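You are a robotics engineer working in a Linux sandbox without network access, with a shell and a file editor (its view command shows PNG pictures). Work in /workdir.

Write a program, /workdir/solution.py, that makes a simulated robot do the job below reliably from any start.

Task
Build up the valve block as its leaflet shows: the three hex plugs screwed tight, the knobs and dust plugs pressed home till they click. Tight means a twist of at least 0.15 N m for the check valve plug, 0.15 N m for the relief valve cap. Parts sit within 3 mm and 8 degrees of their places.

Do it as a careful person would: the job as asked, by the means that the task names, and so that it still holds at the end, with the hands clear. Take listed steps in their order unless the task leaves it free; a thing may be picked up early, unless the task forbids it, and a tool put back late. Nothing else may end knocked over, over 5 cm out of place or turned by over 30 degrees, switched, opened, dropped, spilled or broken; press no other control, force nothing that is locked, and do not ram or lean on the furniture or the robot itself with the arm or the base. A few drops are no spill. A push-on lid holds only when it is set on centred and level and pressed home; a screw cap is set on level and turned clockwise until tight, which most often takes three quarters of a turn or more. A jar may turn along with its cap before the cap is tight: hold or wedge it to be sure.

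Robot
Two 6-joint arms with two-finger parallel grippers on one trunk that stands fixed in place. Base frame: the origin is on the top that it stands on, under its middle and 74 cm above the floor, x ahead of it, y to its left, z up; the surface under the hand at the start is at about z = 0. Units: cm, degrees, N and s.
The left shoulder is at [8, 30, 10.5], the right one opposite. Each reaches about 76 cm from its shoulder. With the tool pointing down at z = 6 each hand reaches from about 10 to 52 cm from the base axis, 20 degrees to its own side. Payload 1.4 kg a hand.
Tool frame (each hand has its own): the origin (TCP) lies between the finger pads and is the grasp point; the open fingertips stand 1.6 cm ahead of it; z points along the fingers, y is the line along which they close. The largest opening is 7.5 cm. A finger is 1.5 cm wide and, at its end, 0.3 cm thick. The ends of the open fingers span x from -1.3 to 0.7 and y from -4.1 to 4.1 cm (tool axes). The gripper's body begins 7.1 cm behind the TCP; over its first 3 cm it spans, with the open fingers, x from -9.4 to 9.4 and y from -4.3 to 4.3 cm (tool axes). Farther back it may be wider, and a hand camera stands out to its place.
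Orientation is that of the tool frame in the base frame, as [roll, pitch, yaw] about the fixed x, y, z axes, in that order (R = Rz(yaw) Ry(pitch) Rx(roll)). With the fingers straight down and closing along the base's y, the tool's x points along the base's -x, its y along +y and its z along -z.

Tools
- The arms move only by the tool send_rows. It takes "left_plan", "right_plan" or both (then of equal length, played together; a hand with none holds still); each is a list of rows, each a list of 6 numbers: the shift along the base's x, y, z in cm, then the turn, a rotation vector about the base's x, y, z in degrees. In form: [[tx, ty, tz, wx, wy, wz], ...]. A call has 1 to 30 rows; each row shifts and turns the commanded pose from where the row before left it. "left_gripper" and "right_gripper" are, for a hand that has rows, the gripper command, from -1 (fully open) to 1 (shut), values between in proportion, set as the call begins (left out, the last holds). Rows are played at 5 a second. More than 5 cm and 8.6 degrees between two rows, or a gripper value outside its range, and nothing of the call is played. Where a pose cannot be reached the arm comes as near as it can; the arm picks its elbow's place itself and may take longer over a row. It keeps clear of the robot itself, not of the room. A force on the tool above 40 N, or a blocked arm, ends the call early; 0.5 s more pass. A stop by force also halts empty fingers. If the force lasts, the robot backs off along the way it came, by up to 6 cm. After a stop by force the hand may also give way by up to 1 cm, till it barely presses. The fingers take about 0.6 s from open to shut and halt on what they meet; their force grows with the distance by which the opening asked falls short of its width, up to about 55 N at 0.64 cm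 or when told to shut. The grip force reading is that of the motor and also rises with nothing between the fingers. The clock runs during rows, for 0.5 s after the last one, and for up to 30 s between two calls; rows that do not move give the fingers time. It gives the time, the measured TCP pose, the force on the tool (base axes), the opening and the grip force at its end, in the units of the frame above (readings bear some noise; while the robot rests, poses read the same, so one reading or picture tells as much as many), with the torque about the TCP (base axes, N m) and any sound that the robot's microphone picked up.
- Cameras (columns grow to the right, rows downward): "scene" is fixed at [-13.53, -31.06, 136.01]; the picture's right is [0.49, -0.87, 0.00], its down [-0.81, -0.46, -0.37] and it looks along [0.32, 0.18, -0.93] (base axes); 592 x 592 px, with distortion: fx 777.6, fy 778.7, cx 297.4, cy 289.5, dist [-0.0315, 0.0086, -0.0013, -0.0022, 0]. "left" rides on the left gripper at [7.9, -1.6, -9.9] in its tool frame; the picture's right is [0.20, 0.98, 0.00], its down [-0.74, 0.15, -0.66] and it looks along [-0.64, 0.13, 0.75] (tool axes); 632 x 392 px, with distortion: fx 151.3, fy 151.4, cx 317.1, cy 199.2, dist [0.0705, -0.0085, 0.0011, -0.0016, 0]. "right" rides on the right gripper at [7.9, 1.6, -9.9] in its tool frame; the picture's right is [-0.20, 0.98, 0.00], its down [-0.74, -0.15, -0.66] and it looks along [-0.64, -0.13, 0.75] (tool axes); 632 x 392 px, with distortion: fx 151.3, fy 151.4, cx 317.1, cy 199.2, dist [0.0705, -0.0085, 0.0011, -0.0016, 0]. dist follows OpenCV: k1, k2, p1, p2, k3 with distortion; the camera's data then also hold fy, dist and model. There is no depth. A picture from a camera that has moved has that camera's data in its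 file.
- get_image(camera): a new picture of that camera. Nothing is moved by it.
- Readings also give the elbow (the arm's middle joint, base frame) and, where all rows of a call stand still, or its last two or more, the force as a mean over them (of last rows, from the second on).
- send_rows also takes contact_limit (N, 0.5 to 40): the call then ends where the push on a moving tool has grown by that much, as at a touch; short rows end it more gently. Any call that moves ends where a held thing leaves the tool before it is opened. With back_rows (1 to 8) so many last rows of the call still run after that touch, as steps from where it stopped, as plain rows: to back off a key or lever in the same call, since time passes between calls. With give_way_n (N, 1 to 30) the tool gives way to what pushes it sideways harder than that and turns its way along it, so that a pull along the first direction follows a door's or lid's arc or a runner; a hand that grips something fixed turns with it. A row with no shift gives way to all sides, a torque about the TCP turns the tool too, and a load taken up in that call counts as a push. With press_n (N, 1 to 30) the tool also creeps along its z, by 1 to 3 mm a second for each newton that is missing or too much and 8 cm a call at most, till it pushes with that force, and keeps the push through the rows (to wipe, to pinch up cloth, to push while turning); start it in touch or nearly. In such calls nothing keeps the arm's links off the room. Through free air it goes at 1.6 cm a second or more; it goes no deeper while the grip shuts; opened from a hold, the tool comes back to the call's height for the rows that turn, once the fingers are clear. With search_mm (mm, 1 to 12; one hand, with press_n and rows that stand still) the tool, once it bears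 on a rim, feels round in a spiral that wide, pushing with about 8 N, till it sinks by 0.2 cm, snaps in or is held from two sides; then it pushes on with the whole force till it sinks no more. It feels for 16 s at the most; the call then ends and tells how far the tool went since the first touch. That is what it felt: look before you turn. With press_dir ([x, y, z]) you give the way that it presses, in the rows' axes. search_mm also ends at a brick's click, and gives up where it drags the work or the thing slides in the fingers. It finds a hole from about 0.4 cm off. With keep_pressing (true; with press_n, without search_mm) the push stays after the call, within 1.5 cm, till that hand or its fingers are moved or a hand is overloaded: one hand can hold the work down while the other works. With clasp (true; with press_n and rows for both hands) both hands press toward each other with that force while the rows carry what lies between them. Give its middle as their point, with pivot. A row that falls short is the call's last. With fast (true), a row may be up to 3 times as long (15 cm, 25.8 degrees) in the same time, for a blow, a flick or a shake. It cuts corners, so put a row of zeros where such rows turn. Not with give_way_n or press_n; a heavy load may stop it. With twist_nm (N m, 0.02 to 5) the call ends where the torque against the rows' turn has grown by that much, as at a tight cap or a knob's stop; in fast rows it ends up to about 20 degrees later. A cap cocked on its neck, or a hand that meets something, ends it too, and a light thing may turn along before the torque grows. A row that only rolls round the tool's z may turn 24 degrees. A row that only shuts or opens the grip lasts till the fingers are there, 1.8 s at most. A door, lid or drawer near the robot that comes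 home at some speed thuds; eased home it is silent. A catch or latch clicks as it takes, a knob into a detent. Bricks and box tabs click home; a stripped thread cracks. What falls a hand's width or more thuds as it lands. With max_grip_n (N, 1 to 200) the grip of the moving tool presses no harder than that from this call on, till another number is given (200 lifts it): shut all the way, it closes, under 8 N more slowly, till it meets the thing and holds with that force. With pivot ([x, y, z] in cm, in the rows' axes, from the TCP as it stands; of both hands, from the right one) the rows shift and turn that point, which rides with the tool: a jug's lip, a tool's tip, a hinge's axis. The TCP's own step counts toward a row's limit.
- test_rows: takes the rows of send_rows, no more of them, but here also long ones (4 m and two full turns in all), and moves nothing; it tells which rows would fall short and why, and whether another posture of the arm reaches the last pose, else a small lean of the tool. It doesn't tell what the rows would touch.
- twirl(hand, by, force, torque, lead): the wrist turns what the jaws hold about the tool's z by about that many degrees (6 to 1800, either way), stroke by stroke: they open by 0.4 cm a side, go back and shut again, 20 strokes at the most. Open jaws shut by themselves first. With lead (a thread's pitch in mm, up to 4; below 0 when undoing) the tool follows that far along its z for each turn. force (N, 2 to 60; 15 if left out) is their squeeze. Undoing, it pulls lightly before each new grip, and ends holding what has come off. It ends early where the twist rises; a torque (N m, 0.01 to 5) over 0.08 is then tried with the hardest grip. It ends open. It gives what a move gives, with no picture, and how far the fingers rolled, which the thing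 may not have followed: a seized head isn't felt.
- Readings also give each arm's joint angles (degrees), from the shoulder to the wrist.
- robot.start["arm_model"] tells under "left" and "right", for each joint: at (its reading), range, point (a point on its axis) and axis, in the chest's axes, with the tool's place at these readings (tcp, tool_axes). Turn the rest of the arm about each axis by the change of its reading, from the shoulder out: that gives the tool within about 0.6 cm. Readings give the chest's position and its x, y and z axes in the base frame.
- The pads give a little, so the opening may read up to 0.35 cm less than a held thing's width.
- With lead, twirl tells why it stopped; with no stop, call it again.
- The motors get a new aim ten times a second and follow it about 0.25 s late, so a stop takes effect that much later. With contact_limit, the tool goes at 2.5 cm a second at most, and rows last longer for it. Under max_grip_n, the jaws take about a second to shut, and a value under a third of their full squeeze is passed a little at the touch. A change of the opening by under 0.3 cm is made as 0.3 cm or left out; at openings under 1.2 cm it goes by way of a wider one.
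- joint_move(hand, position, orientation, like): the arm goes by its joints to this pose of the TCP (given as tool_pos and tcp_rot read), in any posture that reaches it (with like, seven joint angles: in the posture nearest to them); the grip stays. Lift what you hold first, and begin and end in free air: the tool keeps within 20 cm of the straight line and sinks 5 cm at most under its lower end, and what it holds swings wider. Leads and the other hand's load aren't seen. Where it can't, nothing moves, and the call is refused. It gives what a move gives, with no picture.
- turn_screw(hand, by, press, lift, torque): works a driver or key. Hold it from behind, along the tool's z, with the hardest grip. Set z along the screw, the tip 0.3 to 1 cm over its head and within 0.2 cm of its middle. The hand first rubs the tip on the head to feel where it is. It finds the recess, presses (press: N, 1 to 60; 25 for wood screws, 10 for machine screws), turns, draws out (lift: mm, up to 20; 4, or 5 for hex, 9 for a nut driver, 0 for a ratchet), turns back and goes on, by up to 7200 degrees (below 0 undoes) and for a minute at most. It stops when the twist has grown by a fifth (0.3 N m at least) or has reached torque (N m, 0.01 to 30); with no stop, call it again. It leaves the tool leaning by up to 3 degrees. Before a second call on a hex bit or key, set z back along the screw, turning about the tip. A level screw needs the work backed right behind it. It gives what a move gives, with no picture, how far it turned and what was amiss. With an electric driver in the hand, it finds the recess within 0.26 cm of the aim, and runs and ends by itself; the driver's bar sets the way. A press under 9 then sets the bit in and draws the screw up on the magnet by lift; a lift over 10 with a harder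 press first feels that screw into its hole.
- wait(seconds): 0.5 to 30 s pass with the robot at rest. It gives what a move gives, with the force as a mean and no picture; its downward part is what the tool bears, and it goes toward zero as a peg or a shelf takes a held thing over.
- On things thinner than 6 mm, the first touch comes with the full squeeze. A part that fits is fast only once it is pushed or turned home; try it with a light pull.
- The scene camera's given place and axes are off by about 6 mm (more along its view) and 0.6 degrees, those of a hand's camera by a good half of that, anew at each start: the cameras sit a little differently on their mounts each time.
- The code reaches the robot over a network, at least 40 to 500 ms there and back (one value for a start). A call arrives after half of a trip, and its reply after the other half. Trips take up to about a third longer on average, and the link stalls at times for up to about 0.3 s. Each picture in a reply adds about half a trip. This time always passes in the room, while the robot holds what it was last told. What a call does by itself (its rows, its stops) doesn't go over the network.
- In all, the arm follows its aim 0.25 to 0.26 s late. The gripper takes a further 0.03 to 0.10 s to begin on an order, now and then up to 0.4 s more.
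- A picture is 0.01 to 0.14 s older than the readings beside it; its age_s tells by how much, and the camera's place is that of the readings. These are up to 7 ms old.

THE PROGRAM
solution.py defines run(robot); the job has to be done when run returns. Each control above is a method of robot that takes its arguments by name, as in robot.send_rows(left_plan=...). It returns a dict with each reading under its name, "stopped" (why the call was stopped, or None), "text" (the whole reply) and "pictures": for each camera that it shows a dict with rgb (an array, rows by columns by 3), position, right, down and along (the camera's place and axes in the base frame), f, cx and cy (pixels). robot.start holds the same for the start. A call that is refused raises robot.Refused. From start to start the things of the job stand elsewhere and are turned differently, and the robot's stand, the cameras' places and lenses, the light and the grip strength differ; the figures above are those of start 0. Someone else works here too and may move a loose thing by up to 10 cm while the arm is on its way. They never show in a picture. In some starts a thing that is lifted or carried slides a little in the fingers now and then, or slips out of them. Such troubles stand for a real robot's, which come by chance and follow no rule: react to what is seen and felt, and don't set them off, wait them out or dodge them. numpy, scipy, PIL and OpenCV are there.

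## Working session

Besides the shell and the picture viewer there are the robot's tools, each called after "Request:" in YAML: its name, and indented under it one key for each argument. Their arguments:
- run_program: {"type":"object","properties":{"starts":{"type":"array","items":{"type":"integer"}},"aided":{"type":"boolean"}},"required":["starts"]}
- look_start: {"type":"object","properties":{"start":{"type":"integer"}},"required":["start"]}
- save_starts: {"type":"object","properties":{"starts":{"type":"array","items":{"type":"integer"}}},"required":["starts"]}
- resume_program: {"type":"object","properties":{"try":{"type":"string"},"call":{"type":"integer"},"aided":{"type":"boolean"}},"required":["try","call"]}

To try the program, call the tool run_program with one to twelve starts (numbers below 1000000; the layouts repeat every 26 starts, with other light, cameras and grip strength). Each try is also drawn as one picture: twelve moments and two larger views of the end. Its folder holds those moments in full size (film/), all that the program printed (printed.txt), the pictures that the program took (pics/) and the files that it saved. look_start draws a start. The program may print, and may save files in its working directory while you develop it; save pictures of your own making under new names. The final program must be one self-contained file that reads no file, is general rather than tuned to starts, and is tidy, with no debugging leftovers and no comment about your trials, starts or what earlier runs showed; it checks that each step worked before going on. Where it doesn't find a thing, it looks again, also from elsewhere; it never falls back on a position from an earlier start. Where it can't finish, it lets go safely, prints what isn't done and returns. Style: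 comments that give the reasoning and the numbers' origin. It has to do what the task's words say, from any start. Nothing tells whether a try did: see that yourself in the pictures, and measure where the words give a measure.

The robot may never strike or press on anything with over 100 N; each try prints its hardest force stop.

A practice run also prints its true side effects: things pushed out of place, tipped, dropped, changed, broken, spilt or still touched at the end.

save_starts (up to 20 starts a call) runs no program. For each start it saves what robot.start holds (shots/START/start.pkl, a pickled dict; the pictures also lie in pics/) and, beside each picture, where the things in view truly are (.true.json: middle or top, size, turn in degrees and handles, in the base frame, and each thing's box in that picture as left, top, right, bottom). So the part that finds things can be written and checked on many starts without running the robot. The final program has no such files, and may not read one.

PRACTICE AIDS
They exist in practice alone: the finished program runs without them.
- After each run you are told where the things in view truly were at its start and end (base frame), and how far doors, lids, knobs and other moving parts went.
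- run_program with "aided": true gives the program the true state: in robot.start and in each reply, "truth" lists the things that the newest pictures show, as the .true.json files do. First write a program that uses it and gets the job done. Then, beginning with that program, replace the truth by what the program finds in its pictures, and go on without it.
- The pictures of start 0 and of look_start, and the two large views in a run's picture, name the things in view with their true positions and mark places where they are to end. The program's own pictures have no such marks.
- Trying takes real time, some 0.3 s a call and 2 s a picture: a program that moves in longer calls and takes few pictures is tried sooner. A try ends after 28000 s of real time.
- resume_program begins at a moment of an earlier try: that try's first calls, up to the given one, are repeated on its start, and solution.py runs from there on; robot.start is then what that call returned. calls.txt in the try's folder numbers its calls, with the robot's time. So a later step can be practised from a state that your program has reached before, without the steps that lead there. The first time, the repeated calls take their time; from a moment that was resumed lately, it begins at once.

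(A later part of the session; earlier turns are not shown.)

```bash
cd /workdir && cat src/60_look.py; cat dev/job.py dev/harness.py
```

```text
# ---------------------------------------------------------------------------------------------
# Getting about and getting one's bearings
# ---------------------------------------------------------------------------------------------


def aimed(heading, tilt=0.0, roll=0.0):
    """Tool axes: turned about the vertical, the fingertips tilted away from the hand's camera."""
    heading, tilt, roll = (np.asarray(angle, float)[..., None] for angle in (heading, tilt, roll))
    return turn(heading * UP) @ turn(tilt * [0, -1, 0]) @ turn(roll * [1, 0, 0]) @ DOWN


class Bench:
    """The two arms in their room: how they get about, and how they find out where they are."""

    def __init__(self, robot):
        self.robot = robot
        self.arms = [Arm(robot, "left"), Arm(robot, "right")]
        self.room = Room(self.arms)
        self.sightings = []
        self.views = []
        self.able = []  # the arms that are calibrated

    @property
    def block(self):
        return self.room.block

    def make_room(self, arm):
        for other in self.arms:
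            if other is not arm and not other.folded:
                other.follow(self.room.route(other, other.home, other.width), speed=25, rest=1)

    def travel(self, arm, goal, opening=None, rest=4):
        self.make_room(arm)
        path = self.room.route(arm, goal, max(arm.width, opening or 0))
        if not arm.follow(path, speed=15 if arm.load else 25, rest=rest, opening=opening):
            raise Trouble(f"the {arm.hand} arm did not get there")

    def snap(self, arm):
        """A hand's picture, with what its own hand and the rest of the robot hide in it."""
        return self.furnish(arm.picture())

    def furnish(self, view):
        view.hidden = hand_mask(view.arm, view.opening)
        bulks = [[column[4 * (arm is view.arm):] for column in arm.bulk()] for arm in self.arms]
        mast = [np.outer([0, 4, 8, 12, 16, 20], UP), np.array([5.6, 5.6, 3.5, 3.5, 3.5, 3.5])]
        view.bulk = [np.concatenate(column) for column in zip(mast, *bulks)]
        return view

    def lookouts(self, arm, low, high, count=500, heights=(12, 16)):
        """Random postures in free air, with the TCP over that part of the bench."""
        random = self.room.random
        points = np.c_[random.uniform(low, high, (count, 2)), random.uniform(*heights, count)]
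        outward = np.degrees(np.arctan2(*(points - arm.base).T[1::-1]))
        axes = turn(outward[:, None] * UP) @ turn(random.uniform(0, 30, (count, 1)) * [0, -1, 0])
        axes = axes @ aimed(random.uniform(-105, 105, count), 0, random.uniform(-8, 8, count))
        joints, reached = arm.solve(points, axes)
        joints = joints[reached]
        return joints[self.room.clearance(arm, joints, WIDE) > 1.5] if len(joints) else joints

    def sight(self, view, reaches=(4, 2.5, 1.5), spread=(0.15, 0.4)):
        """Fits a hand's view to the block, and learns from it. None if the block is not seen."""
        fitted, agree, share = self.block.fit(view, view.hidden, reaches, spread)
        if agree < 60 or share < 0.5:
            return None
        self.sightings.append((view.arm, view.motors, self.block.local(fitted.eye),
                               self.block.axes.T @ fitted.axes))
        return fitted

    def sight_block(self, arm):
        """A view with its camera's pose fitted to the block, and the view as the joints put it."""
        view = self.snap(arm)
        hidden = view.hidden.copy()
        tall = [part for part in self.room.fitted if part.at(part.kind.length)[2] > TOP + 0.3]
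        for part in tall + ([arm.load.posed(*arm.pose())] if arm.load else []):
            outline = part.points(part.kind.rings + [0, 0.15]).reshape(-1, 3)
            fill_hull(hidden, view.pixel(np.maximum(outline, [-99, -99, TOP])))
        fitted, agree, share = self.block.fit(view, hidden)
        return (fitted if agree >= 40 and share > 0.4 else view), view

    def align(self, arm, point):
        """Corrects the arm by a look at the block, for that point near the hand."""
        fitted, view = self.sight_block(arm)
        arm.correct(fitted.eye + fitted.axes @ view.axes.T @ (point - view.eye) - point)
        return fitted

    def find_mount(self, arm):
        views = []
        for opening in (WIDE, 0.0, 2.8):
            arm.hold(5, opening)
            views.append(arm.picture())
        fit_mount(arm, views)

    def calibrate_arm(self, arm):
        """Looks at the block from six unlike postures and fits the joints' offsets to that."""
        middle = self.block.origin[:2]
        postures = self.lookouts(arm, middle - [16, 22], middle + [12, 22], 900)
        hidden = hand_mask(arm, WIDE)
        worth = np.array([self.block.in_sight(view, hidden).sum()
                          / max(norm(view.eye - self.block.origin), 17) ** 2
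                          for view in map(arm.view_from, postures)])
        if (worth > 0.2).sum() < 6:
            return False
        postures = postures[worth >= max(0.2, np.sort(worth)[-40:][0])]
        visited, good = [arm.joints], 0
        for _ in range(12):
            apart = np.min([norm((postures - joints) * [1, 1, 1, 1, 1, 0.4])
                            for joints in visited], axis=0)
            goal = postures[apart.argmax() if good else apart.argmin() if len(visited) == 1
                            else self.room.random.integers(len(postures))]
            visited.append(goal)
            self.travel(arm, goal, WIDE)
            view = self.snap(arm)
            self.views.append(view)
            if not (good and self.sight(view, (7, 5, 3, 2, 1.5), (0.5, 1.0))):
                found = spot_block(view, hidden)
                if found is None:
                    continue
                block, fitted = found
                self.sightings.append((arm, view.motors, block.local(fitted.eye),
                                       block.axes.T @ fitted.axes))
            calibrate(self.arms, self.block, self.sightings)
            good += 1
            if good == 6:
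                break
        return good >= 3

    def find_block(self):
        """The block, roughly: from the pictures at hand, or else by looking about."""
        found = spot_block(View(self.robot.start["pictures"]["scene"]))
        for attempt in range(16):
            if found:
                return found[0]
            arm = self.arms[attempt % 2]
            postures = self.lookouts(arm, [14, -40], [30, 40], 200)
            target = [26, (0, -10, 10, -25, -20, 25, 30, -35)[attempt // 2], TOP]
            hidden = hand_mask(arm, WIDE)
            probe = Block(*target[:2], 0)
            worth = [probe.in_sight(view, hidden).sum() / max(norm(view.eye - target), 24) ** 2
                     for view in map(arm.view_from, postures)]
            self.travel(arm, postures[np.argmax(worth)], WIDE)
            found = spot_block(arm.picture(), hidden)
        raise Trouble("the block was not found")

    def bearings(self):
        for arm in self.arms:
            self.find_mount(arm)
        self.room.block = self.find_block()
        for arm in sorted(self.arms, key=lambda arm: norm(arm.base - self.block.origin)):
            if self.calibrate_arm(arm):
                self.able.append(arm)
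        for view in self.views:
            view.eye, view.axes = view.arm.camera(view.motors + view.arm.offsets)
        for arm in self.able:
            arm.tint = bench_tint([view for view in self.views if view.arm is arm], self.block)
        self.views = [view for view in self.views if view.arm in self.able]
        for view in self.views:
            view.cache.clear()

    def ground_seen(self, view, hidden, cells):
        """Which cells of the bench a view shows from near enough and steeply enough."""
        way = cells - view.eye
        good = view.holds(cells, 12) & (norm(way) < 33) & (-way[:, 2] > 0.55 * norm(way))
        good &= lookup(hidden, view.pixel(cells)) == 0
        for share in (0.3, 0.65, 1.0):  # the block may be in the way
            point = cells - way * share * (TOP - cells[:, 2:]) / -way[:, 2:]
            good &= (np.abs(self.block.local(point)[:, :2]) > BLOCK_HALF + 0.2).any(1)
        return good

    def survey(self, middle=None, radius=np.inf, views=()):
        """Yields new views till they and the given ones show that part of the bench."""
        x, y = np.meshgrid(np.arange(2, 52, 1.5), np.arange(-47, 43, 1.5) + self.block.origin[1])
        cells = np.c_[x.ravel(), y.ravel(), np.ones(x.size)]
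        cells = cells[(np.abs(self.block.local(cells)[:, :2]) > BLOCK_HALF + 0.8).any(1)]
        if middle is None:
            cells = cells[cells[:, 0] > 4]
        else:
            cells = cells[norm((cells - middle)[:, :2]) < radius]
        for arm in self.arms:
            cells = cells[norm(cells - arm.base) > 6]
        if not len(cells):
            return
        unseen = np.ones(len(cells), bool)
        hidden = {arm: hand_mask(arm, WIDE, 8) for arm in self.able}
        for view in views:
            unseen &= ~self.ground_seen(view, hidden[view.arm], cells)
        nearest = np.array([norm(cells - arm.base) for arm in self.able]).argmin(0)
        for arm in sorted(self.able, key=lambda arm: -norm(arm.joints - arm.home)):
            own = nearest == self.able.index(arm)
            if (own & unseen).sum() < 3:
                continue
            postures = self.lookouts(arm, cells[own, :2].min(0) - 10, cells[own, :2].max(0) + 10,
                                     800)
            sees = np.array([self.ground_seen(arm.view_from(joints), hidden[arm], cells)
                             for joints in postures]).reshape(-1, len(cells))
            while (gain := (sees & unseen & own).sum(1)).max(initial=0) >= 3:
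                best = (gain / (norm(postures - arm.joints) + 300)).argmax()
                self.travel(arm, postures[best], WIDE)
                view = self.snap(arm)
                unseen &= ~(self.ground_seen(view, hidden[arm], cells) | sees[best])
                yield view

    def look_at(self, part, unlike=()):
        """A near view of a part from a free posture, if possible from another side than these."""
        level, grey = self.room.level(part.centre), part.kind.colour in GREYS
        probes = part.centre + np.vstack([np.zeros(3), part.kind.radius * circle(6)])
        options = []
        for arm in self.able:
            hidden = hand_mask(arm, WIDE, 6)
            for joints in self.lookouts(arm, part.centre[:2] - 14, part.centre[:2] + 14, 300,
                                        (level + 5, 14)):
                view = arm.view_from(joints)
                view.hidden, view.bulk = hidden, ((), ())
                way = view.eye - part.centre
                if view.holds(probes, 25).all():
                    clear = 1 - self.room.unclear(view, probes, level, grey).mean()
                    fresh = min([0.8] + [norm(unit(way) - unit(other.eye - part.centre))
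                                         for other in unlike])
                    options.append((clear ** 3 * (0.3 + fresh) / max(norm(way), 15), arm, joints))
        if not options:
            raise Trouble(f"there is no view of the {part.kind.name}")
        _, arm, joints = max(options, key=lambda option: option[0])
        self.travel(arm, joints, WIDE)
        return self.snap(arm)
# ---- tracing of the real job (dev only)
def _t(p,name,lim=99):
    T=[t for t in (_STATE['truth'] or []) if name.endswith(t['name'])]
    t=min(T,key=lambda t:norm(p-t['centre'])) if T else None
    return t if t is not None and norm(p-t['centre'])<lim else None
def _s(x):
    if isinstance(x,Part): return f"<{x.kind.name} {np.round(x.centre,2)} t{tilt_of(x.axis):.0f} g{x.gain:.1f} m{x.match:.2f}>"
    if isinstance(x,Arm): return x.hand
    if isinstance(x,Seat): return f"[{x.kind.name} {x.bore[1]:+.1f}]"
    if isinstance(x,Grip): return f"grip({x.arm.hand} tilt {tilt_of(-x.axes[:,2]):.0f} op {x.opening:.1f} direct {x.direct} left {x.left:.0f} q {np.round(x.joints[0])})"
    if isinstance(x,View): return f"pic{getattr(x,'number','')}"
    if isinstance(x,Kind): return x.name
    if isinstance(x,(tuple,list)): return ' '.join(_s(y) for y in x[:6])
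    if isinstance(x,np.ndarray): return str(np.round(x,2)) if x.size<=3 else ''
    return str(x)[:120]
def _trace(cls,name,after=None,before=None,quiet=False):
    f=cls.__dict__.get(name)
    if f is None: return
    def g(self,*a,**k):
        if before: before(self,*a)
        try: r=f(self,*a,**k)
        except Trouble as e:
            if not hasattr(e,'seen'): note('  !!',name,type(e).__name__,e); e.seen=1
            raise
        x=after(self,r,*a) if after else ''
        if not quiet: note('  '+name,_s(a),'->',_s(r),'|',x if x is not None else '')
        return r
    setattr(cls,name,g)
def _vs(part):
    t=part and _t(part.centre,part.kind.name,12)
    return t and f"truth-belief {np.round(t['centre']-part.centre,2)} tilt {t['tilt']}"
def _held(job,arm,err=0):
    if arm.load is None: return ''
    p,A=arm.pose(); c=arm.load.posed(p,A).centre+err; t=_t(c,arm.load.kind.name,4)
    return f"pic{_STATE['pics']} w {arm.width} "+(f"truth-belief(tool) {np.round((t['centre']-c)@A,2)} tilt {t['tilt']}" if t else '')
_snap=Bench.snap
def _sn(self,arm):
    v=_snap(self,arm); _LASTV[0]=v; d=_VIEWS[-1]
    d.update(load=None if arm.load is None else (arm.load.kind.name,arm.load.centre.copy(),arm.load.axis.copy()),why=[f.name for f in _tb.extract_stack()[-7:-1] if f.name!='g'],
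             parts=[(p.kind.name,p.centre.copy(),p.axis.copy(),p.perched) for p in self.room.parts],fitted=[(p.kind.name,p.centre.copy()) for p in self.room.fitted],seat=_STATE.get('seat'))
    return v
Bench.snap=_sn
def _fit0(job,seat):
    _STATE['seat']=(seat.kind.name,seat.bore); note('FIT',_s(seat),'cpu',round(_time.process_time()))
    if SNAPS: save(job,_s(seat))
def _fit1(job,r,seat):
    t=_t(seat.part().centre,seat.kind.name,5); return f"pic{_STATE['pics']} "+(f"truth {np.round(t['centre']-seat.part().centre,2)} tilt {t['tilt']}" if t else 'no truth')
_trace(Job,'fit',_fit1,_fit0)
_trace(Job,'tighten',lambda j,r,seat:(j.snap(max(j.arms,key=lambda a:norm(a.joints-a.home))) and _fit1(j,r,seat)))
_trace(Job,'is_tight',lambda j,r,arm:(j.twist(arm),arm.width))
def _again(j,arm):
    v=_LASTV[0]; p=_inh(j.finder,arm,v); return f" again {np.round(p.centre-arm.load.centre,2)} m{p.match:.2f} local {np.round(arm.local,2)}"
_inh=Finder.in_hand; _LASTV=[0]
_trace(Job,'hover',lambda j,r,arm,seat:_held(j,arm)+_again(j,arm))
_trace(Handler,'touch'); _trace(Job,'over'); _trace(Job,'centre_ring')
_loc=Finder.locate
def _lo(f,views,part,*a):
    r=_loc(f,views,part,*a)
    if _tb.extract_stack()[-2].name in('take','centre_ring'): note('    look',_s(r),'shift',r and r.centre-part.centre,_vs(r))
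    return r
Finder.locate=_lo
_trace(Job,'lower'); _trace(Job,'press_home'); _trace(Job,'recover',before=lambda j,*a:note('  RECOVER'),quiet=True)
_trace(Handler,'plan_grip',quiet=True); _trace(Handler,'set_down'); _trace(Handler,'search',before=lambda j,*a:note('  SEARCH',_s(a)))
_trace(Handler,'take',lambda j,r,grip,*a:_held(j,grip.arm)); _trace(Bench,'look_at'); _trace(Bench,'travel',quiet=True); _trace(Handler,'fetch',quiet=True)
_trace(Finder,'recheck',lambda f,r,part,view:str(_vs(r or part))+(' DOUBT' if r and r.doubtful else ''))
_trace(Finder,'find_hole',lambda f,r,k,v:k.axis); _trace(Handler,'plan_rest')
_trace(Finder,'in_hand',lambda f,r,arm,view:f"shift {np.round(r.centre-arm.load.centre,2)}")
_trace(Arm,'push',lambda a,r,*x:(a.load.posed(*a.pose()).at(0).round(2).tolist(),a.reply[a.hand+'_wrist_force'],a.reply.get('heard'),a.width))
_h=Job.height
def _hh(arm):
    r=_h(arm); note('    height',r,arm.load.posed(*arm.pose()).at(0),arm.reply[arm.hand+'_wrist_force'],arm.reply.get('heard') or ''); return r
Job.height=staticmethod(_hh)
_send=Arm.send
def _sd(self,*a,**k):
    try: return _send(self,*a,**k)
    finally:
        r=self.reply
        if r['stopped'] and 'torque grew' not in r['stopped'] or 'out of reach' in r['text']: note('    STOP',self.hand,r['stopped'],[l for l in r['text'].split('\n') if 'reach' in l])
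        if r.get('heard'): note('    heard',r['heard'])
Arm.send=_sd
SNAPS=True
def _prep(job,r): 
    keep(job); note('block',job.block.origin,'able',[a.hand for a in job.able],'cpu',round(_time.process_time()))
    for p in job.room.parts: note('   ',_s(p))
_trace(Job,'prepare',_prep,quiet=True)
def _main(robot):
    if 'RESUME' in globals():
        job=load(robot,*RESUME); keep(job)
        try: job.build(); print('built')
        except Trouble as e: print('Not done:',e)
        job.stand_back()
    elif 'MODE' in globals(): MODE(robot)
    else: _run(robot)
# ---- dev harness (not part of the final program)
import pickle as _pickle, traceback as _tb, time as _time, os as _os
np.set_printoptions(linewidth=200,suppress=True,precision=2)
_LOG=[]; _NOTES=[]; _STATE={'calls':0,'pics':0,'truth':None,'time':0}
def note(*a):
    _NOTES.append(f"[{_STATE['calls']} p{_STATE['pics']} {_STATE['time']:.0f}s] "+' '.join(str(np.round(x,2)) if isinstance(x,(float,np.floating,np.ndarray)) else str(x) for x in a))
class Recorder:
    def __init__(s,r): s._r=r; s.start=r.start; s.Refused=r.Refused
    def __getattr__(s,name):
        if name.startswith('_'): raise AttributeError(name)
        f=getattr(s._r,name)
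        def call(**k):
            r=f(**k); _STATE['calls']+=1
            q=dict(r); q['pictures']={c:{a:b for a,b in p.items() if a!='rgb'} for c,p in r.get('pictures',{}).items()}
            if name=='get_image': _STATE['pics']+=1
            if r.get('truth'): _STATE['truth']=r['truth']
            _STATE['time']=r.get('time',_STATE['time']) or _STATE['time']
            _LOG.append((name,k,q)); return r
        return call
_VIEWS=[]
_picture=Arm.picture
def _pic(self):
    v=_picture(self); v.number=_STATE['pics']
    _VIEWS.append(dict(number=v.number,call=_STATE['calls'],hand=self.hand,motors=v.motors.copy(),opening=v.opening,offsets=self.offsets.copy(),mount=self.mount.copy(),eye=v.eye.copy(),axes=v.axes.copy(),truth=_LOG[-1][2].get('truth')))
    return v
Arm.picture=_pic
_EXTRA={}
def _finish(robot):
    st={k:v for k,v in robot.start.items()}
    _pickle.dump(dict(start=st,log=_LOG,views=_VIEWS,extra=_EXTRA),open('log.pkl','wb'))
    open('notes.txt','w').write('\n'.join(_NOTES)+'\n')
def run(robot):
    r=Recorder(robot); t=_time.process_time()
    try: _main(r)
    except Exception: print(_tb.format_exc()[-1500:]); note(_tb.format_exc())
    print('calls',_STATE['calls'],'pics',_STATE['pics'],'cpu',round(_time.process_time()-t))
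    _finish(robot)
_follow=Arm.follow
def _fol(self,path,*a,**k):
    q0=self.joints.copy(); r=_follow(self,path,*a,**k); g=np.asarray(path)[-1]
    _EXTRA.setdefault('moves',[]).append((self.hand,_STATE['calls'],q0,np.asarray(path).copy(),self.joints.copy(),self.leads.copy(),k.get('rest',2)))
    return r
Arm.follow=_fol
# ---- snapshots for resume_program
import types as _types
_ZS={}
class _Z:
    def __init__(s,a): s.b=cv2.imencode('.png',a)[1] if a.ndim==2 else cv2.imencode('.jpg',a,[cv2.IMWRITE_JPEG_QUALITY,97,cv2.IMWRITE_JPEG_SAMPLING_FACTOR,cv2.IMWRITE_JPEG_SAMPLING_FACTOR_444])[1]
class _P(_pickle.Pickler):
    def persistent_id(s,o):
        if isinstance(o,Recorder): return ('robot',)
        if isinstance(o,Kind): return ('kind',o.name)
        if isinstance(o,type) and globals().get(o.__name__) is o and o.__module__==Kind.__module__: return ('cls',o.__name__)
    def reducer_override(s,o):
        if isinstance(o,_Z): return (cv2.imdecode,(o.b,-1))
        if type(o).__module__==Kind.__module__ and hasattr(o,'__dict__') and not isinstance(o,(type,_types.FunctionType,Exception)):
            d=dict(o.__dict__)
            if isinstance(o,View):
                d['cache']={}
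                for key in ('rgb','hidden'):
                    if key in d and not isinstance(d[key],_Z): d[key]=_ZS.setdefault(id(d[key]),(d[key],None))[1] or _ZS.__setitem__(id(d[key]),(d[key],_Z(d[key]))) or _ZS[id(d[key])][1]
            import copyreg
            return (copyreg._reconstructor,(type(o),object,None),d)
        return NotImplemented
class _U(_pickle.Unpickler):
    def persistent_load(s,p):
        if p[0]=='robot': return s.robot
        if p[0]=='kind': return next(k for k in KINDS if k.name==p[1])
        return globals()[p[1]]
_SAVED={}
def save(job,tag=''):
    n=_STATE['calls']+_STATE.get('base',0)
    _P(open(f'snap_{n}.pkl','wb')).dump((job,_TRUTH)); note('SNAP',n,tag)
def load(robot,run,n):
    u=_U(open(f'/workdir/runs/{run}/snap_{n}.pkl','rb')); u.robot=robot; _STATE['base']=n
    job,t=u.load(); _TRUTH[:]=t; _EXTRA['from']=(run,n); return job
_TRUTH=[]
def keep(b):
    _EXTRA.update(block=(*b.block.origin[:2],b.block.heading),offsets={a.hand:a.offsets for a in b.arms},mount={a.hand:a.mount for a in b.arms},shift={a.hand:a.shift for a in b.arms},tint={a.hand:getattr(a,'tint',None) for a in b.arms})
def truth_parts(b):
    """parts from the truth of all pictures so far, in my frame"""
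    off=b.block.origin-[26.3,round(b.block.origin[1]/5)*5,TOP]; T=[]
    for d in _VIEWS:
        for t in d['truth'] or []:
            if not any(t['name']==u['name'] and norm(np.array(t['centre'])-u['centre'])<1 for u in T): T.append(t)
    return T,off
def true_room(b):
    """fills the room's parts from the saved truth (axes of lying parts from the finder)"""
    old=b.room.parts; b.room.parts=[]
    for t in _TRUTH:
        c=np.array(t['centre']); near=min(old,key=lambda p:norm(p.centre-c))
        ks=[k for k in KINDS if k.name.endswith(t['name'])]
        k=near.kind if near.kind in ks else ks[0]
        b.room.parts.append(Part(k,c,UP if t['tilt']<5 or k is BALL else near.axis))
```

```bash
cd /workdir && cat src/50_room.py src/55_find.py
```

```text
# ---------------------------------------------------------------------------------------------
# What the hands must keep clear of, and ways round it
# ---------------------------------------------------------------------------------------------

TRAY_TOP = 1.8
TRAY_HALF = np.array([11.0, 9.0, TRAY_TOP])
KIT_HALF = np.array([12.1, 11.6, TRAY_TOP])  # the tray of another kit, which stands to the left
FOOT_HALF = np.array([2.1, BLOCK_HALF[1] + 2.6, 0.8])  # the block's two feet


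def box_distance(points, centre, axes, half):
    beyond = np.abs((points - centre) @ axes) - half
    return norm(np.maximum(beyond, 0)) + np.minimum(beyond.max(-1), 0)


def rod_distance(points, centre, axis, radius, half):
    along = (points - centre) @ axis
    aside = norm(points - centre - along[..., None] * axis) - radius
    along = np.abs(along) - half
    return (np.hypot(np.maximum(aside, 0), np.maximum(along, 0))
            + np.minimum(np.maximum(aside, along), 0))


def meets_box(eye, rays, reach, centre, axes, half):
    """Which rays from the eye enter a box within that reach."""
    rays, eye = rays @ axes, (eye - centre) @ axes
    ends = np.stack([-half - eye, half - eye], -2) / np.where(rays == 0, 1e-9, rays)[..., None, :]
    enter, leave = ends.min(-2).max(-1), ends.max(-2).min(-1)
    return (enter < leave) & (leave > 0) & (enter < reach)


class Room:
    """The bench with all that stands on it, as boxes and rods."""

    def __init__(self, arms):
        self.arms = arms
        self.block = None
        self.trays = []  # (centre, axes, half sizes)
        self.kit, self.pegs = [], []
        self.parts, self.fitted = [], []  # the loose parts, and those built in
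        self.surveyed = False
        # Until the leaflet is found, it is taken to be as near as it could stand.
        self.leaflets = [self.board(43.0, 0.0, 0.0, 120.0)]
        self.random = np.random.default_rng(0)

    @staticmethod
    def board(x, y, heading, half_width):
        """A leaflet on its stand, by the middle of its foot. It leans back by 18 degrees."""
        axes = turn([0, 0, heading]) @ turn([0, 18, 0])
        half = np.array([5.0, half_width, 20.0])
        return np.array([x, y, 0]) + axes @ [half[0], 0, half[2] - 4], axes, half

    def boxes(self):
        boxes = self.trays + self.kit + self.leaflets
        if not self.surveyed:  # nothing on the bench is taller than a spool in its tray
            boxes = boxes + [(np.zeros(3), np.eye(3), np.array([99, 199, 8.3]))]
        if self.block is not None:
            middle, axes = self.block.origin, self.block.axes
            boxes = boxes + [
                (middle * [1, 1, 0], axes, np.r_[BLOCK_HALF, TOP]),
                (middle * [1, 1, 0], axes, FOOT_HALF),
                (middle + [0, -69, 0], np.eye(3), np.array([99, 20, 99])),  # the bench's end wall
                (middle + [-58, -60, 0], np.eye(3), np.array([20, 20, 99]))]  # its corner behind
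        return boxes

    def level(self, point):
        """The height of what a part at that place (any stack) stands on."""
        flat = np.asarray(point) * [1, 1, 0]
        return np.max([np.zeros(flat.shape[:-1])] + [
            half[2] * (box_distance(flat, centre, axes, half) < 0)
            for centre, axes, half in self.boxes() if half[2] < 8], axis=0)

    def unclear(self, view, points, level, grey=False):
        """Where a view cannot tell about parts that stand on that level.

        That is where something is in front, and for grey parts also where grey things are behind.
        """
        way = points - view.eye
        reach, rays = norm(way), unit(way)
        if grey:
            reach = np.maximum(reach, (level - view.eye[2]) / np.minimum(rays[..., 2], -1e-3) + 0.3)
        unclear = lookup(view.hidden, view.pixel(points)) > 0
        plates = [(arm.base, np.eye(3), np.array([3.9, 10.3, 0.5])) for arm in self.arms]
        for box in self.boxes() + plates:
            if box[2][2] > level + 0.1 and not (grey and any(box is tray for tray in self.trays)):
                unclear |= meets_box(view.eye, rays, reach, box[0], box[1], box[2] + 0.15 * grey)
        for tray in self.trays if grey and level < 1 else ():
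            unclear |= meets_box(view.eye, rays, norm(way), *tray)
        for centre, radius in zip(*view.bulk):
            along = rays @ (centre - view.eye)
            unclear |= ((norm(centre - view.eye) ** 2 - along ** 2 < radius ** 2)
                        & (along > 0) & (along < reach + radius * grey))
        return unclear

    def rods(self, skip=()):
        rods = [(np.zeros(3), UP, 5.0, 4.5), (np.array([-1.0, 0, 0]), UP, 3.0, 60.0)]  # the mast
        rods += [(arm.base, UP, 5.0, 13.5) for arm in self.arms] + self.pegs
        for part in self.parts + self.fitted:
            if part not in skip:
                rods += part.rods()
        return rods

    def clearance(self, arm, joints, opening, load=None, skip=(), now=False):
        """The least gap between the arm at these joint angles (any stack) and anything else.

        The leaflet, the wall and the robot itself are known less well and count as nearer.
        The other arm counts as folded away, unless the question is about now.
        """
        centres, radii = arm.balls(joints, opening, load)
        gap = centres[..., 2].copy()
        for box in self.boxes():
            gap = np.minimum(gap, box_distance(centres, *box) - (0.7 if box[2][2] > 15 else 0))
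        low, high = centres.reshape(-1, 3).min(0) - 12, centres.reshape(-1, 3).max(0) + 12
        for rod in self.rods(skip):
            if (low[:2] < rod[0][:2]).all() and (rod[0][:2] < high[:2]).all():
                gap = np.minimum(gap, rod_distance(centres, *rod))
        gap = (gap - radii).min(-1)
        gap = np.minimum(gap, arm.own_gap(joints) + 0.4)
        points = arm.chain(joints)[2]
        # With the wrist over the arm's own foot, the least error swings the whole arm about.
        gap = np.minimum(gap, norm((points[..., 4, :] - arm.base)[..., :2]) - 8)
        for other in self.arms:
            if other is not arm:
                for centre, radius in zip(*other.bulk(None if now else other.home)):
                    gap = np.minimum(gap, (norm(centres - centre) - radii - radius - 1.5).min(-1))
        return gap

    def route(self, arm, goal, opening, margin=1.5):
        """Joint angles to pass on the way to a goal.

        The shortest way through a net of random postures; a link is checked only once a
        shortest way uses it.
        """
        start = arm.joints

        def gaps(joints):
            return self.clearance(arm, joints, opening, arm.load, now=True)

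        def length(first, second):
            return norm((first - second) * [0.6, 0.6, 0.5, 0.3, 0.3, 0.15])

        ends = gaps(np.array([start, goal]))

        def passable(first, second):
            count = int(length(first, second) / 1.2) + 2
            joints = first + np.linspace(0, 1, count)[:, None] * (second - first)
            # Near either end the arm may be as close to things as it is there.
            needed = np.minimum.reduce([np.full(count, margin)] + [
                gap - 0.15 + 0.12 * length(joints, end) for gap, end in zip(ends, (start, goal))])
            return (gaps(joints) >= needed).all()

        if passable(start, goal):
            return goal[None]
        for scatter in (0.6, 1.2, 2.0):
            vias = start + self.random.uniform(-0.4, 1.4, (300, 1)).clip(0, 1) * (goal - start)
            vias = vias + self.random.normal(size=(300, 6)) * scatter * [8, 14, 14, 12, 8, 12]
            vias = np.clip(vias, *(arm.limits.T + arm.offsets + [[3], [-3]]))
            nodes = np.vstack([start, goal, vias[gaps(vias) > margin + 0.3][:70]])
            cost = length(nodes[:, None], nodes) + 4
            checked = np.zeros(cost.shape, bool)
            for _ in range(120):
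                before = dijkstra(cost, indices=1, return_predecessors=True)[1]
                if before[0] < 0:
                    break
                way = [0]
                while way[-1] != 1:
                    way.append(before[way[-1]])
                for i, j in zip(way, way[1:]):
                    if not checked[i, j] and not passable(nodes[i], nodes[j]):
                        cost[i, j] = cost[j, i] = 0
                        break
                    checked[i, j] = checked[j, i] = True
                else:
                    return nodes[way[1:]]
        raise Trouble("there is no clear way")
# ---------------------------------------------------------------------------------------------
# Finding the trays, the leaflet and the loose parts
# ---------------------------------------------------------------------------------------------

GREYS = ("steel", "black", "rubber")
SPOOL_HOLE = np.array([8.7, 0.0, 0.0])  # in a tray's frame
PEGS = [np.array([x, y, 0.0]) for x in (-8.7, 2.9) for y in (6.2, -6.2)]


def alike(first, second):
    """Whether two colours can be taken for each other."""
    return first == second or {first, second} <= set(GREYS)


def best_of(find):
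    return max(find.values(), key=lambda part: part.gain)


def bench_tint(views, block):
    """The bare bench's hue in one camera's views, taken before and behind the block."""
    spots = block.point([[x, y, -TOP] for x in (-15, -13, -11, 10, 12, 14) for y in range(-14, 15, 2)])
    samples = []
    for view in views:
        pixels = view.pixel(spots[view.holds(spots)])
        samples.append(lookup(log_colours(view.rgb), pixels[lookup(view.hidden, pixels) == 0]))
    return np.median(np.vstack(samples), axis=0)[:2]


class Plan:
    """A colour map of all views, laid on a level plane and seen from above."""

    STEP = 0.4

    def __init__(self, room, views, colour, height):
        self.corner = np.array([4.0, room.block.origin[1] - 50])
        x, y = np.meshgrid(np.arange(0, 58, self.STEP), np.arange(0, 120, self.STEP))
        points = np.stack([x + self.corner[0], y + self.corner[1], np.full(x.shape, height)], -1)
        total, self.weight = np.zeros(x.shape), np.zeros(x.shape)
        for view in views:
            way = points - view.eye
            pixels = view.pixel(points)
            seen = view.holds(points) & (lookup(view.hidden, pixels) == 0) & ~meets_box(
                view.eye, unit(way), norm(way), room.block.origin * [1, 1, 0], room.block.axes,
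                np.r_[BLOCK_HALF, TOP] + 0.3)
            weight = seen * (way[..., 2] * 400 / norm(way) ** 3) ** 2
            total += weight * lookup(colour_map(view, colour), pixels)
            self.weight += weight
        self.values = total / (self.weight + 1e-9)

    def best_fit(self, points, signs, low, high, headings):
        """The place and heading at which the map is high at some points and low at the others."""
        signed = np.where(self.weight > 0.003, self.values - 0.5, 0).astype(np.float32)
        first, last = ((np.array(end) - self.corner) / self.STEP for end in (low, high))
        best = (-np.inf,)
        for heading in headings:
            cells = np.round((points @ turn([0, 0, heading]).T)[:, :2] / self.STEP).astype(int)
            half = np.abs(cells).max(0)
            kernel = np.zeros(2 * half[::-1] + 1, np.float32)
            np.add.at(kernel, tuple((cells + half).T[::-1]), signs)
            score = cv2.filter2D(signed, -1, kernel, borderType=cv2.BORDER_CONSTANT)
            score = score[int(first[1]):int(last[1]), int(first[0]):int(last[0])]
            cell = np.array(np.unravel_index(score.argmax(), score.shape)[::-1]) + first.astype(int)
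            best = max(best, (score.max() / len(points), *(cell * self.STEP + self.corner), heading))
        return best[1:]


def tray_outline(half):
    outline = Outline()
    for side in (0, 1):
        normal, along = np.eye(3)[side], np.eye(3)[1 - side]
        run = np.linspace(-1, 1, 30)[:, None] * (half[1 - side] - 0.6) * along + TRAY_TOP * UP
        for sign in (-1, 1):
            outline.add(run + sign * half[side] * normal, along, sign * normal, "wood")
    return outline


def fit_tray(views, half, place):
    """A tray as a box, its edges fitted to all views from a rough place (x, y, heading)."""
    outline, place = tray_outline(half), np.array(place, float)

    def posed(trial):
        return outline.posed(np.r_[trial[:2], 0], turn([0, 0, trial[2]]))

    for reach in (6, 3, 2):
        now, edges = posed(place), []
        for view in views:
            found, normal, contrast = now.search(view, reach)
            use = (view.holds(now.points) & (lookup(view.hidden, found) == 0) & (contrast > 0.06)
                   & (norm(now.points - view.eye) < 36))
            if use.any():
                edges.append((view, use, found[use], normal[use]))

        def misfit(trial):
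            points = posed(trial).points
            return np.concatenate([(trial - place) * 0.3] + [
                ((view.pixel(points[use]) - found) * normal).sum(1)
                for view, use, found, normal in edges])

        place = least_squares(misfit, place, loss="cauchy", f_scale=reach / 3).x
    return np.r_[place[:2], 0], turn([0, 0, place[2]]), half


def find_furniture(room, views):
    """Puts the three trays and the two leaflets into the room."""
    y = room.block.origin[1]
    wood, trays = Plan(room, views, "wood", TRAY_TOP), []
    for half, low, high in ((TRAY_HALF, 15, 36), (TRAY_HALF, -40, -15), (KIT_HALF, 46, 62)):
        outline = tray_outline(half)
        gaps = np.array([-2.0, -1.2, -0.4, 0.4, 1.2, 2.0])
        points = outline.points + gaps[:, None, None] * outline.outward
        place = wood.best_fit(points.reshape(-1, 3), np.repeat(-np.sign(gaps), len(outline.points)),
                              (18, y + low), (44, y + high), np.arange(-24, 25, 2))
        trays.append(fit_tray(views, half, place))
    room.trays, (middle, axes, half) = trays[:2], trays[2]
    # The other kit's parts are low along its near side, with tall shafts farther off.
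    room.kit = [trays[2], (middle, axes, np.r_[half[:2] - 0.7, 4.0]),
                (middle + axes @ [0, 7, 0], axes, np.array([half[0], 6.0, 10.5]))]
    gaps = np.array([-2.0, -1.2, -0.4, 0.4, 1.2, 2.0])
    foot = np.array([[gap, side, 0] for gap in gaps for side in np.linspace(-20.5, 20.5, 60)])
    place = Plan(room, views, "pale", 0.0).best_fit(foot, np.sign(foot[:, 0]), (38, y - 14),
                                                    (58, y + 14), np.arange(-16, 17, 1))
    room.leaflets = [room.board(*place, 22.0), room.board(middle[0] + 15, middle[1] + 22, 0, 26.0)]
    room.surveyed = True


class Finder:
    """Keeps the room's list of loose parts true to the pictures.

    A find is a spot where something lies, with the best reading of it for each kind it may be.
    """

    def __init__(self, room):
        self.room = room
        self.finds = []
        self.loose = {kind: kind.count for kind in KINDS}

    def share_out(self):
        """Gives the kinds that are still loose to the finds that they fit best."""
        slots = [kind for kind, count in self.loose.items() for _ in range(count)]
        worth = np.array([[find[kind].gain * find[kind].match if kind in find else 0
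                           for kind in slots] for find in self.finds])
        worth = worth.reshape(len(self.finds), len(slots))
        self.room.parts = [self.finds[i][slots[j]] for i, j
                           in zip(*linear_sum_assignment(worth, maximize=True)) if worth[i, j] > 0]

    def patches(self, views, centre, level, colour, half, most=3, skip=None):
        """Cuts of the views that show a place best, with what cannot be told there blanked."""
        grey = colour in GREYS and level < TOP - 0.5
        probes = centre + np.vstack([np.zeros(3), 0.7 * circle(6)])
        worth = []
        for view in views:
            way = centre - view.eye
            if norm(way) < 40 and view.holds(centre, 3):
                clear = 1 - self.room.unclear(view, probes, level, grey).mean()
                if clear > 0.5:
                    worth.append((clear / norm(way), view))
        patches = []
        for _, view in sorted(worth, key=lambda pair: -pair[0])[:most]:
            patch = Patch(view, centre, half, 0.12)
            coarse = self.room.unclear(view, patch.points[::2, ::2], level, grey)
            patch.known *= 1 - cv2.resize(coarse.astype(np.float32), patch.known.shape)
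            for part in self.room.parts + self.room.fitted:
                way = part.centre - view.eye
                near = norm(np.cross(unit(way), patch.ray)) * patch.range < half + part.kind.length
                if part is not skip and near and (alike(part.kind.colour, colour)
                                                  or norm(way) < patch.range):
                    patch.hide(part)
            patches.append(patch)
        return patches

    def identify(self, views, spot, level, kinds, skip=None):
        """For each of these kinds that may lie at a spot, the pose that fits the views best."""
        half = max(np.hypot(kind.length / 2, kind.radius) for kind in kinds) + 0.6
        patches = self.patches(views, np.r_[spot[:2], level + 1.1], level, kinds[0].colour, half,
                               skip=skip)
        find, shifts = {}, square(1.0, 0.1)
        # Parts mostly stand upright, so in far views any other pose has to fit clearly better.
        handicap = 0.98 if sum(patch.range < 21 for patch in patches) > 2 else 0.93

        def ranked(kind, axes, patches):
            parts = [best_place(patches, Part(kind, np.r_[spot[:2], level + kind.depth(axis)], axis),
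                                shifts) for axis in axes]
            return sorted(parts, key=lambda part: -part.gain * (part.axis[2] > 0.99 or handicap))

        for kind in kinds if patches else ():
            likely = [part.axis for part in ranked(kind, kind.resting_axes(), patches[:2])[:6]]
            part, *rivals = ranked(kind, likely + [UP] * (0 in kind.rests), patches)
            if abs(part.axis[2]) < 0.99:
                part = ranked(kind, turn(np.outer(range(-15, 16, 5), UP)) @ part.axis, patches)[0]
            part.doubtful = any(rival.gain > 0.87 * part.gain for rival in rivals
                                if abs(rival.axis[2] - part.axis[2]) > 0.1)
            find[kind] = part
        best = max([part.gain for part in find.values()], default=0)
        return {kind: part for kind, part in find.items()
                if part.gain > 0.6 * best and part.match > 0.2}

    def locate(self, views, part, reach=1.0, most=3):
        """A part whose height and axis are known, at the level shift that fits the views best."""
        half = np.hypot(part.kind.length / 2, part.kind.radius) + 0.3
        patches = self.patches(views, part.centre, self.room.level(part.centre), part.kind.colour,
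                               half, most, part)
        return best_place(patches, part, square(reach, reach / 15)) if patches else None

    def shows(self, view, part):
        """Whether nothing keeps a view from showing a part that lies there."""
        return bool(self.patches([view], part.centre, self.room.level(part.centre),
                                 part.kind.colour, 0.0, skip=part))

    def forget(self, part):
        self.finds = [find for find in self.finds if part not in find.values()]
        self.share_out()

    def find_hole(self, knob, views):
        """Tips a knob to where a view shows its hole, the only mark on it; tells if one does.

        The hole is darker than the flat round it by over 0.65, other spots by 0.35 at most.
        """
        level, options = self.room.level(knob.centre), [(0.48, None)]
        aside = square(0.9, 0.05)[:, :2]
        aside = aside[norm(aside) < 0.92]
        for patch in self.patches(views, knob.centre, level, "black", 2.0, 4, knob):
            middle = best_place([patch], knob, square(0.8, 0.1)).at(KNOB.waist)
            light = log_colours(patch.cut(patch.view.rgb))[..., 2]
            ways = aside @ patch.plane - np.sqrt(1 - norm(aside) ** 2)[:, None] * patch.ray
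            first = unit(np.cross(ways, patch.plane[0]))
            spokes = circle(8)[:, :2] @ np.stack([first, np.cross(ways, first)], 1)
            hole, flat = (sample(light, patch.project(middle + KNOB.waist * ways[:, None] + radius
                                                      * spokes)) for radius in (0.2, 0.68))
            depth = np.sort(flat, 1)[:, :3].mean(1) - hole.mean(1)
            if patch.range < 28:
                options.append((depth.max(), -ways[depth.argmax()]))
        axis = max(options, key=lambda option: option[0])[1]
        if axis is not None:
            knob.tip(axis)
            if not knob.perched:
                knob.centre[2], knob.perched = level + KNOB.depth(axis), True
        return axis is not None

    def recheck(self, part, views):
        """What fresh views make of a known part: the part anew, or None where it is gone.

        It is placed as the first view shows it.
        """
        old = next(find for find in self.finds if part in find.values())
        level, known = self.room.level(part.centre), views + part.views
        if part.perched:
            find = {part.kind: self.locate(views[:1], part)}
            find[part.kind].perched = True
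        else:
            kinds = [kind for kind in self.wanted() if alike(kind.colour, part.kind.colour)]
            kinds = list(dict.fromkeys([part.kind] + kinds))
            find = self.identify(views, part.centre, level, kinds, part)
            if find and norm((best_of(find).centre - part.centre)[:2]) < 0.8 and part.views:
                find = self.identify(known, part.centre, level, kinds, part)
            else:
                known = views
        self.finds = [other for other in self.finds if other is not old]
        if find and best_of(find).match > 0.12:
            self.finds.append(find)
        self.share_out()
        for fresh in find.values():
            if fresh in self.room.parts:
                if fresh.kind is KNOB:
                    fresh.doubtful = not self.find_hole(fresh, known)
                fresh.centre = (self.locate(views[:1], fresh, 0.6) or fresh).centre
                return fresh
        return None

    def in_hand(self, arm, view):
        """The held part as the hand's own camera shows it; the pads leave it little freedom."""
        held, kind = arm.load, arm.load.kind
        patch = Patch(arm.in_tool(view), held.centre, np.hypot(kind.length / 2, kind.radius), 0.08)
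        patch.known *= 1 - patch.cut(np.float32(hand_mask(arm, arm.width, 1)))
        level = np.linalg.inv(arm.pose()[1])
        shifts = square(0.6, 0.03)
        if kind not in RINGS:  # between the pads it cannot be off to the side
            shifts = np.outer(np.arange(-0.7, 0.71, 0.02), level @ unit(np.cross(
                arm.pose()[1][:, 1], UP)))
        else:
            shifts = shifts @ level.T
        return best_place([patch], held, shifts)

    def seeds(self, view):
        """Spots (colour, place, level) at which the view shows something of a part's size."""
        for colour in ("red", "blue", "green", "yellow", "black", "steel"):
            mask = ((colour_map(view, colour) > 0.55) & (view.hidden == 0)).astype(np.uint8)
            _, _, stats, centres = cv2.connectedComponentsWithStats(mask)
            for area, pixel in zip(stats[1:, cv2.CC_STAT_AREA], centres[1:]):
                if not 8 <= area < 4000:
                    continue
                rays = view.ray(pixel + np.array([[0, 0], [1, 0], [0, 1]]))
                solid = norm(np.cross(rays[1] - rays[0], rays[2] - rays[0]))
                for level in (0.0, TRAY_TOP):
                    spot = view.ground(pixel, level + 1.1)
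                    size = area * solid * norm(spot - view.eye) ** 2
                    if (0.35 < size < 18 and norm(spot - view.eye) < 36 and spot[0] > -2
                            and abs(self.room.level(spot) - level) < 1 and not self.off_limits(spot)
                            and not self.room.unclear(view, spot[None], level, colour in GREYS)[0]):
                        yield colour, spot, self.room.level(spot)

    def off_limits(self, spot):
        return any(box_distance(spot * [1, 1, 0], *box) < 0
                   for box in self.room.kit[:1] + self.room.leaflets)

    def explained(self, view, colour, spot):
        """Whether a known find of that colour lies on the view's ray through a spot."""
        ray = unit(spot - view.eye)
        for part in [best_of(find) for find in self.finds] + self.room.fitted:
            aside = norm(np.cross(part.balls()[:, :3] - view.eye, ray)).min()
            if alike(part.kind.colour, colour) and aside < part.kind.radius + 0.2:
                return True
        return False

    def wanted(self):
        """The kinds that may lie about. Spools and O-rings leave their trays only by accident."""
        return [kind for kind in KINDS if self.loose[kind] > sum(
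            part.kind is kind and part.perched for part in self.room.parts)]

    def discover(self, views):
        """Adds the things that the views show and the list does not hold yet."""
        wanted = self.wanted()
        tried = []
        for view in views:
            for colour, spot, level in self.seeds(view):
                kinds = [kind for kind in wanted if alike(kind.colour, colour)]
                if kinds and not self.explained(view, colour, spot) and not any(
                        norm(spot - entry[2]) < 0.7 and alike(colour, entry[1]) for entry in tried):
                    tried.append((view, colour, spot, self.identify(views, spot, level, kinds)))
        tried = [entry for entry in tried if entry[3]]
        tried.sort(key=lambda entry: -best_of(entry[3]).gain * best_of(entry[3]).match)
        for view, colour, spot, find in tried:
            if not self.explained(view, colour, spot) and all(
                    norm(best_of(find).centre - best_of(other).centre) > 1.2
                    for other in self.finds):
                self.finds.append(find)
        self.share_out()

    def look_in_trays(self, views):
        """Spools stand in a hole of their tray, and O-rings hang on its pegs."""
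        for middle, axes, _ in self.room.trays:
            places = [(SPOOL, SPOOL_HOLE, 0.6)] + [(kind, peg, 2.6) for peg in PEGS for kind in RINGS]
            for kind, place, foot in places:
                spot = middle + axes @ place + (foot + kind.length / 2) * UP
                part = self.locate(views, Part(kind, spot), 0.8)
                if kind is SPOOL and (part is None or part.match < 0.15):
                    part = Part(kind, spot)  # it is hard to see, and too tall to risk missing it
                    part.gain = part.match = 0.15
                if part is not None and part.match >= 0.15:
                    part.perched = True
                    self.finds.append({kind: part})
        self.share_out()
```

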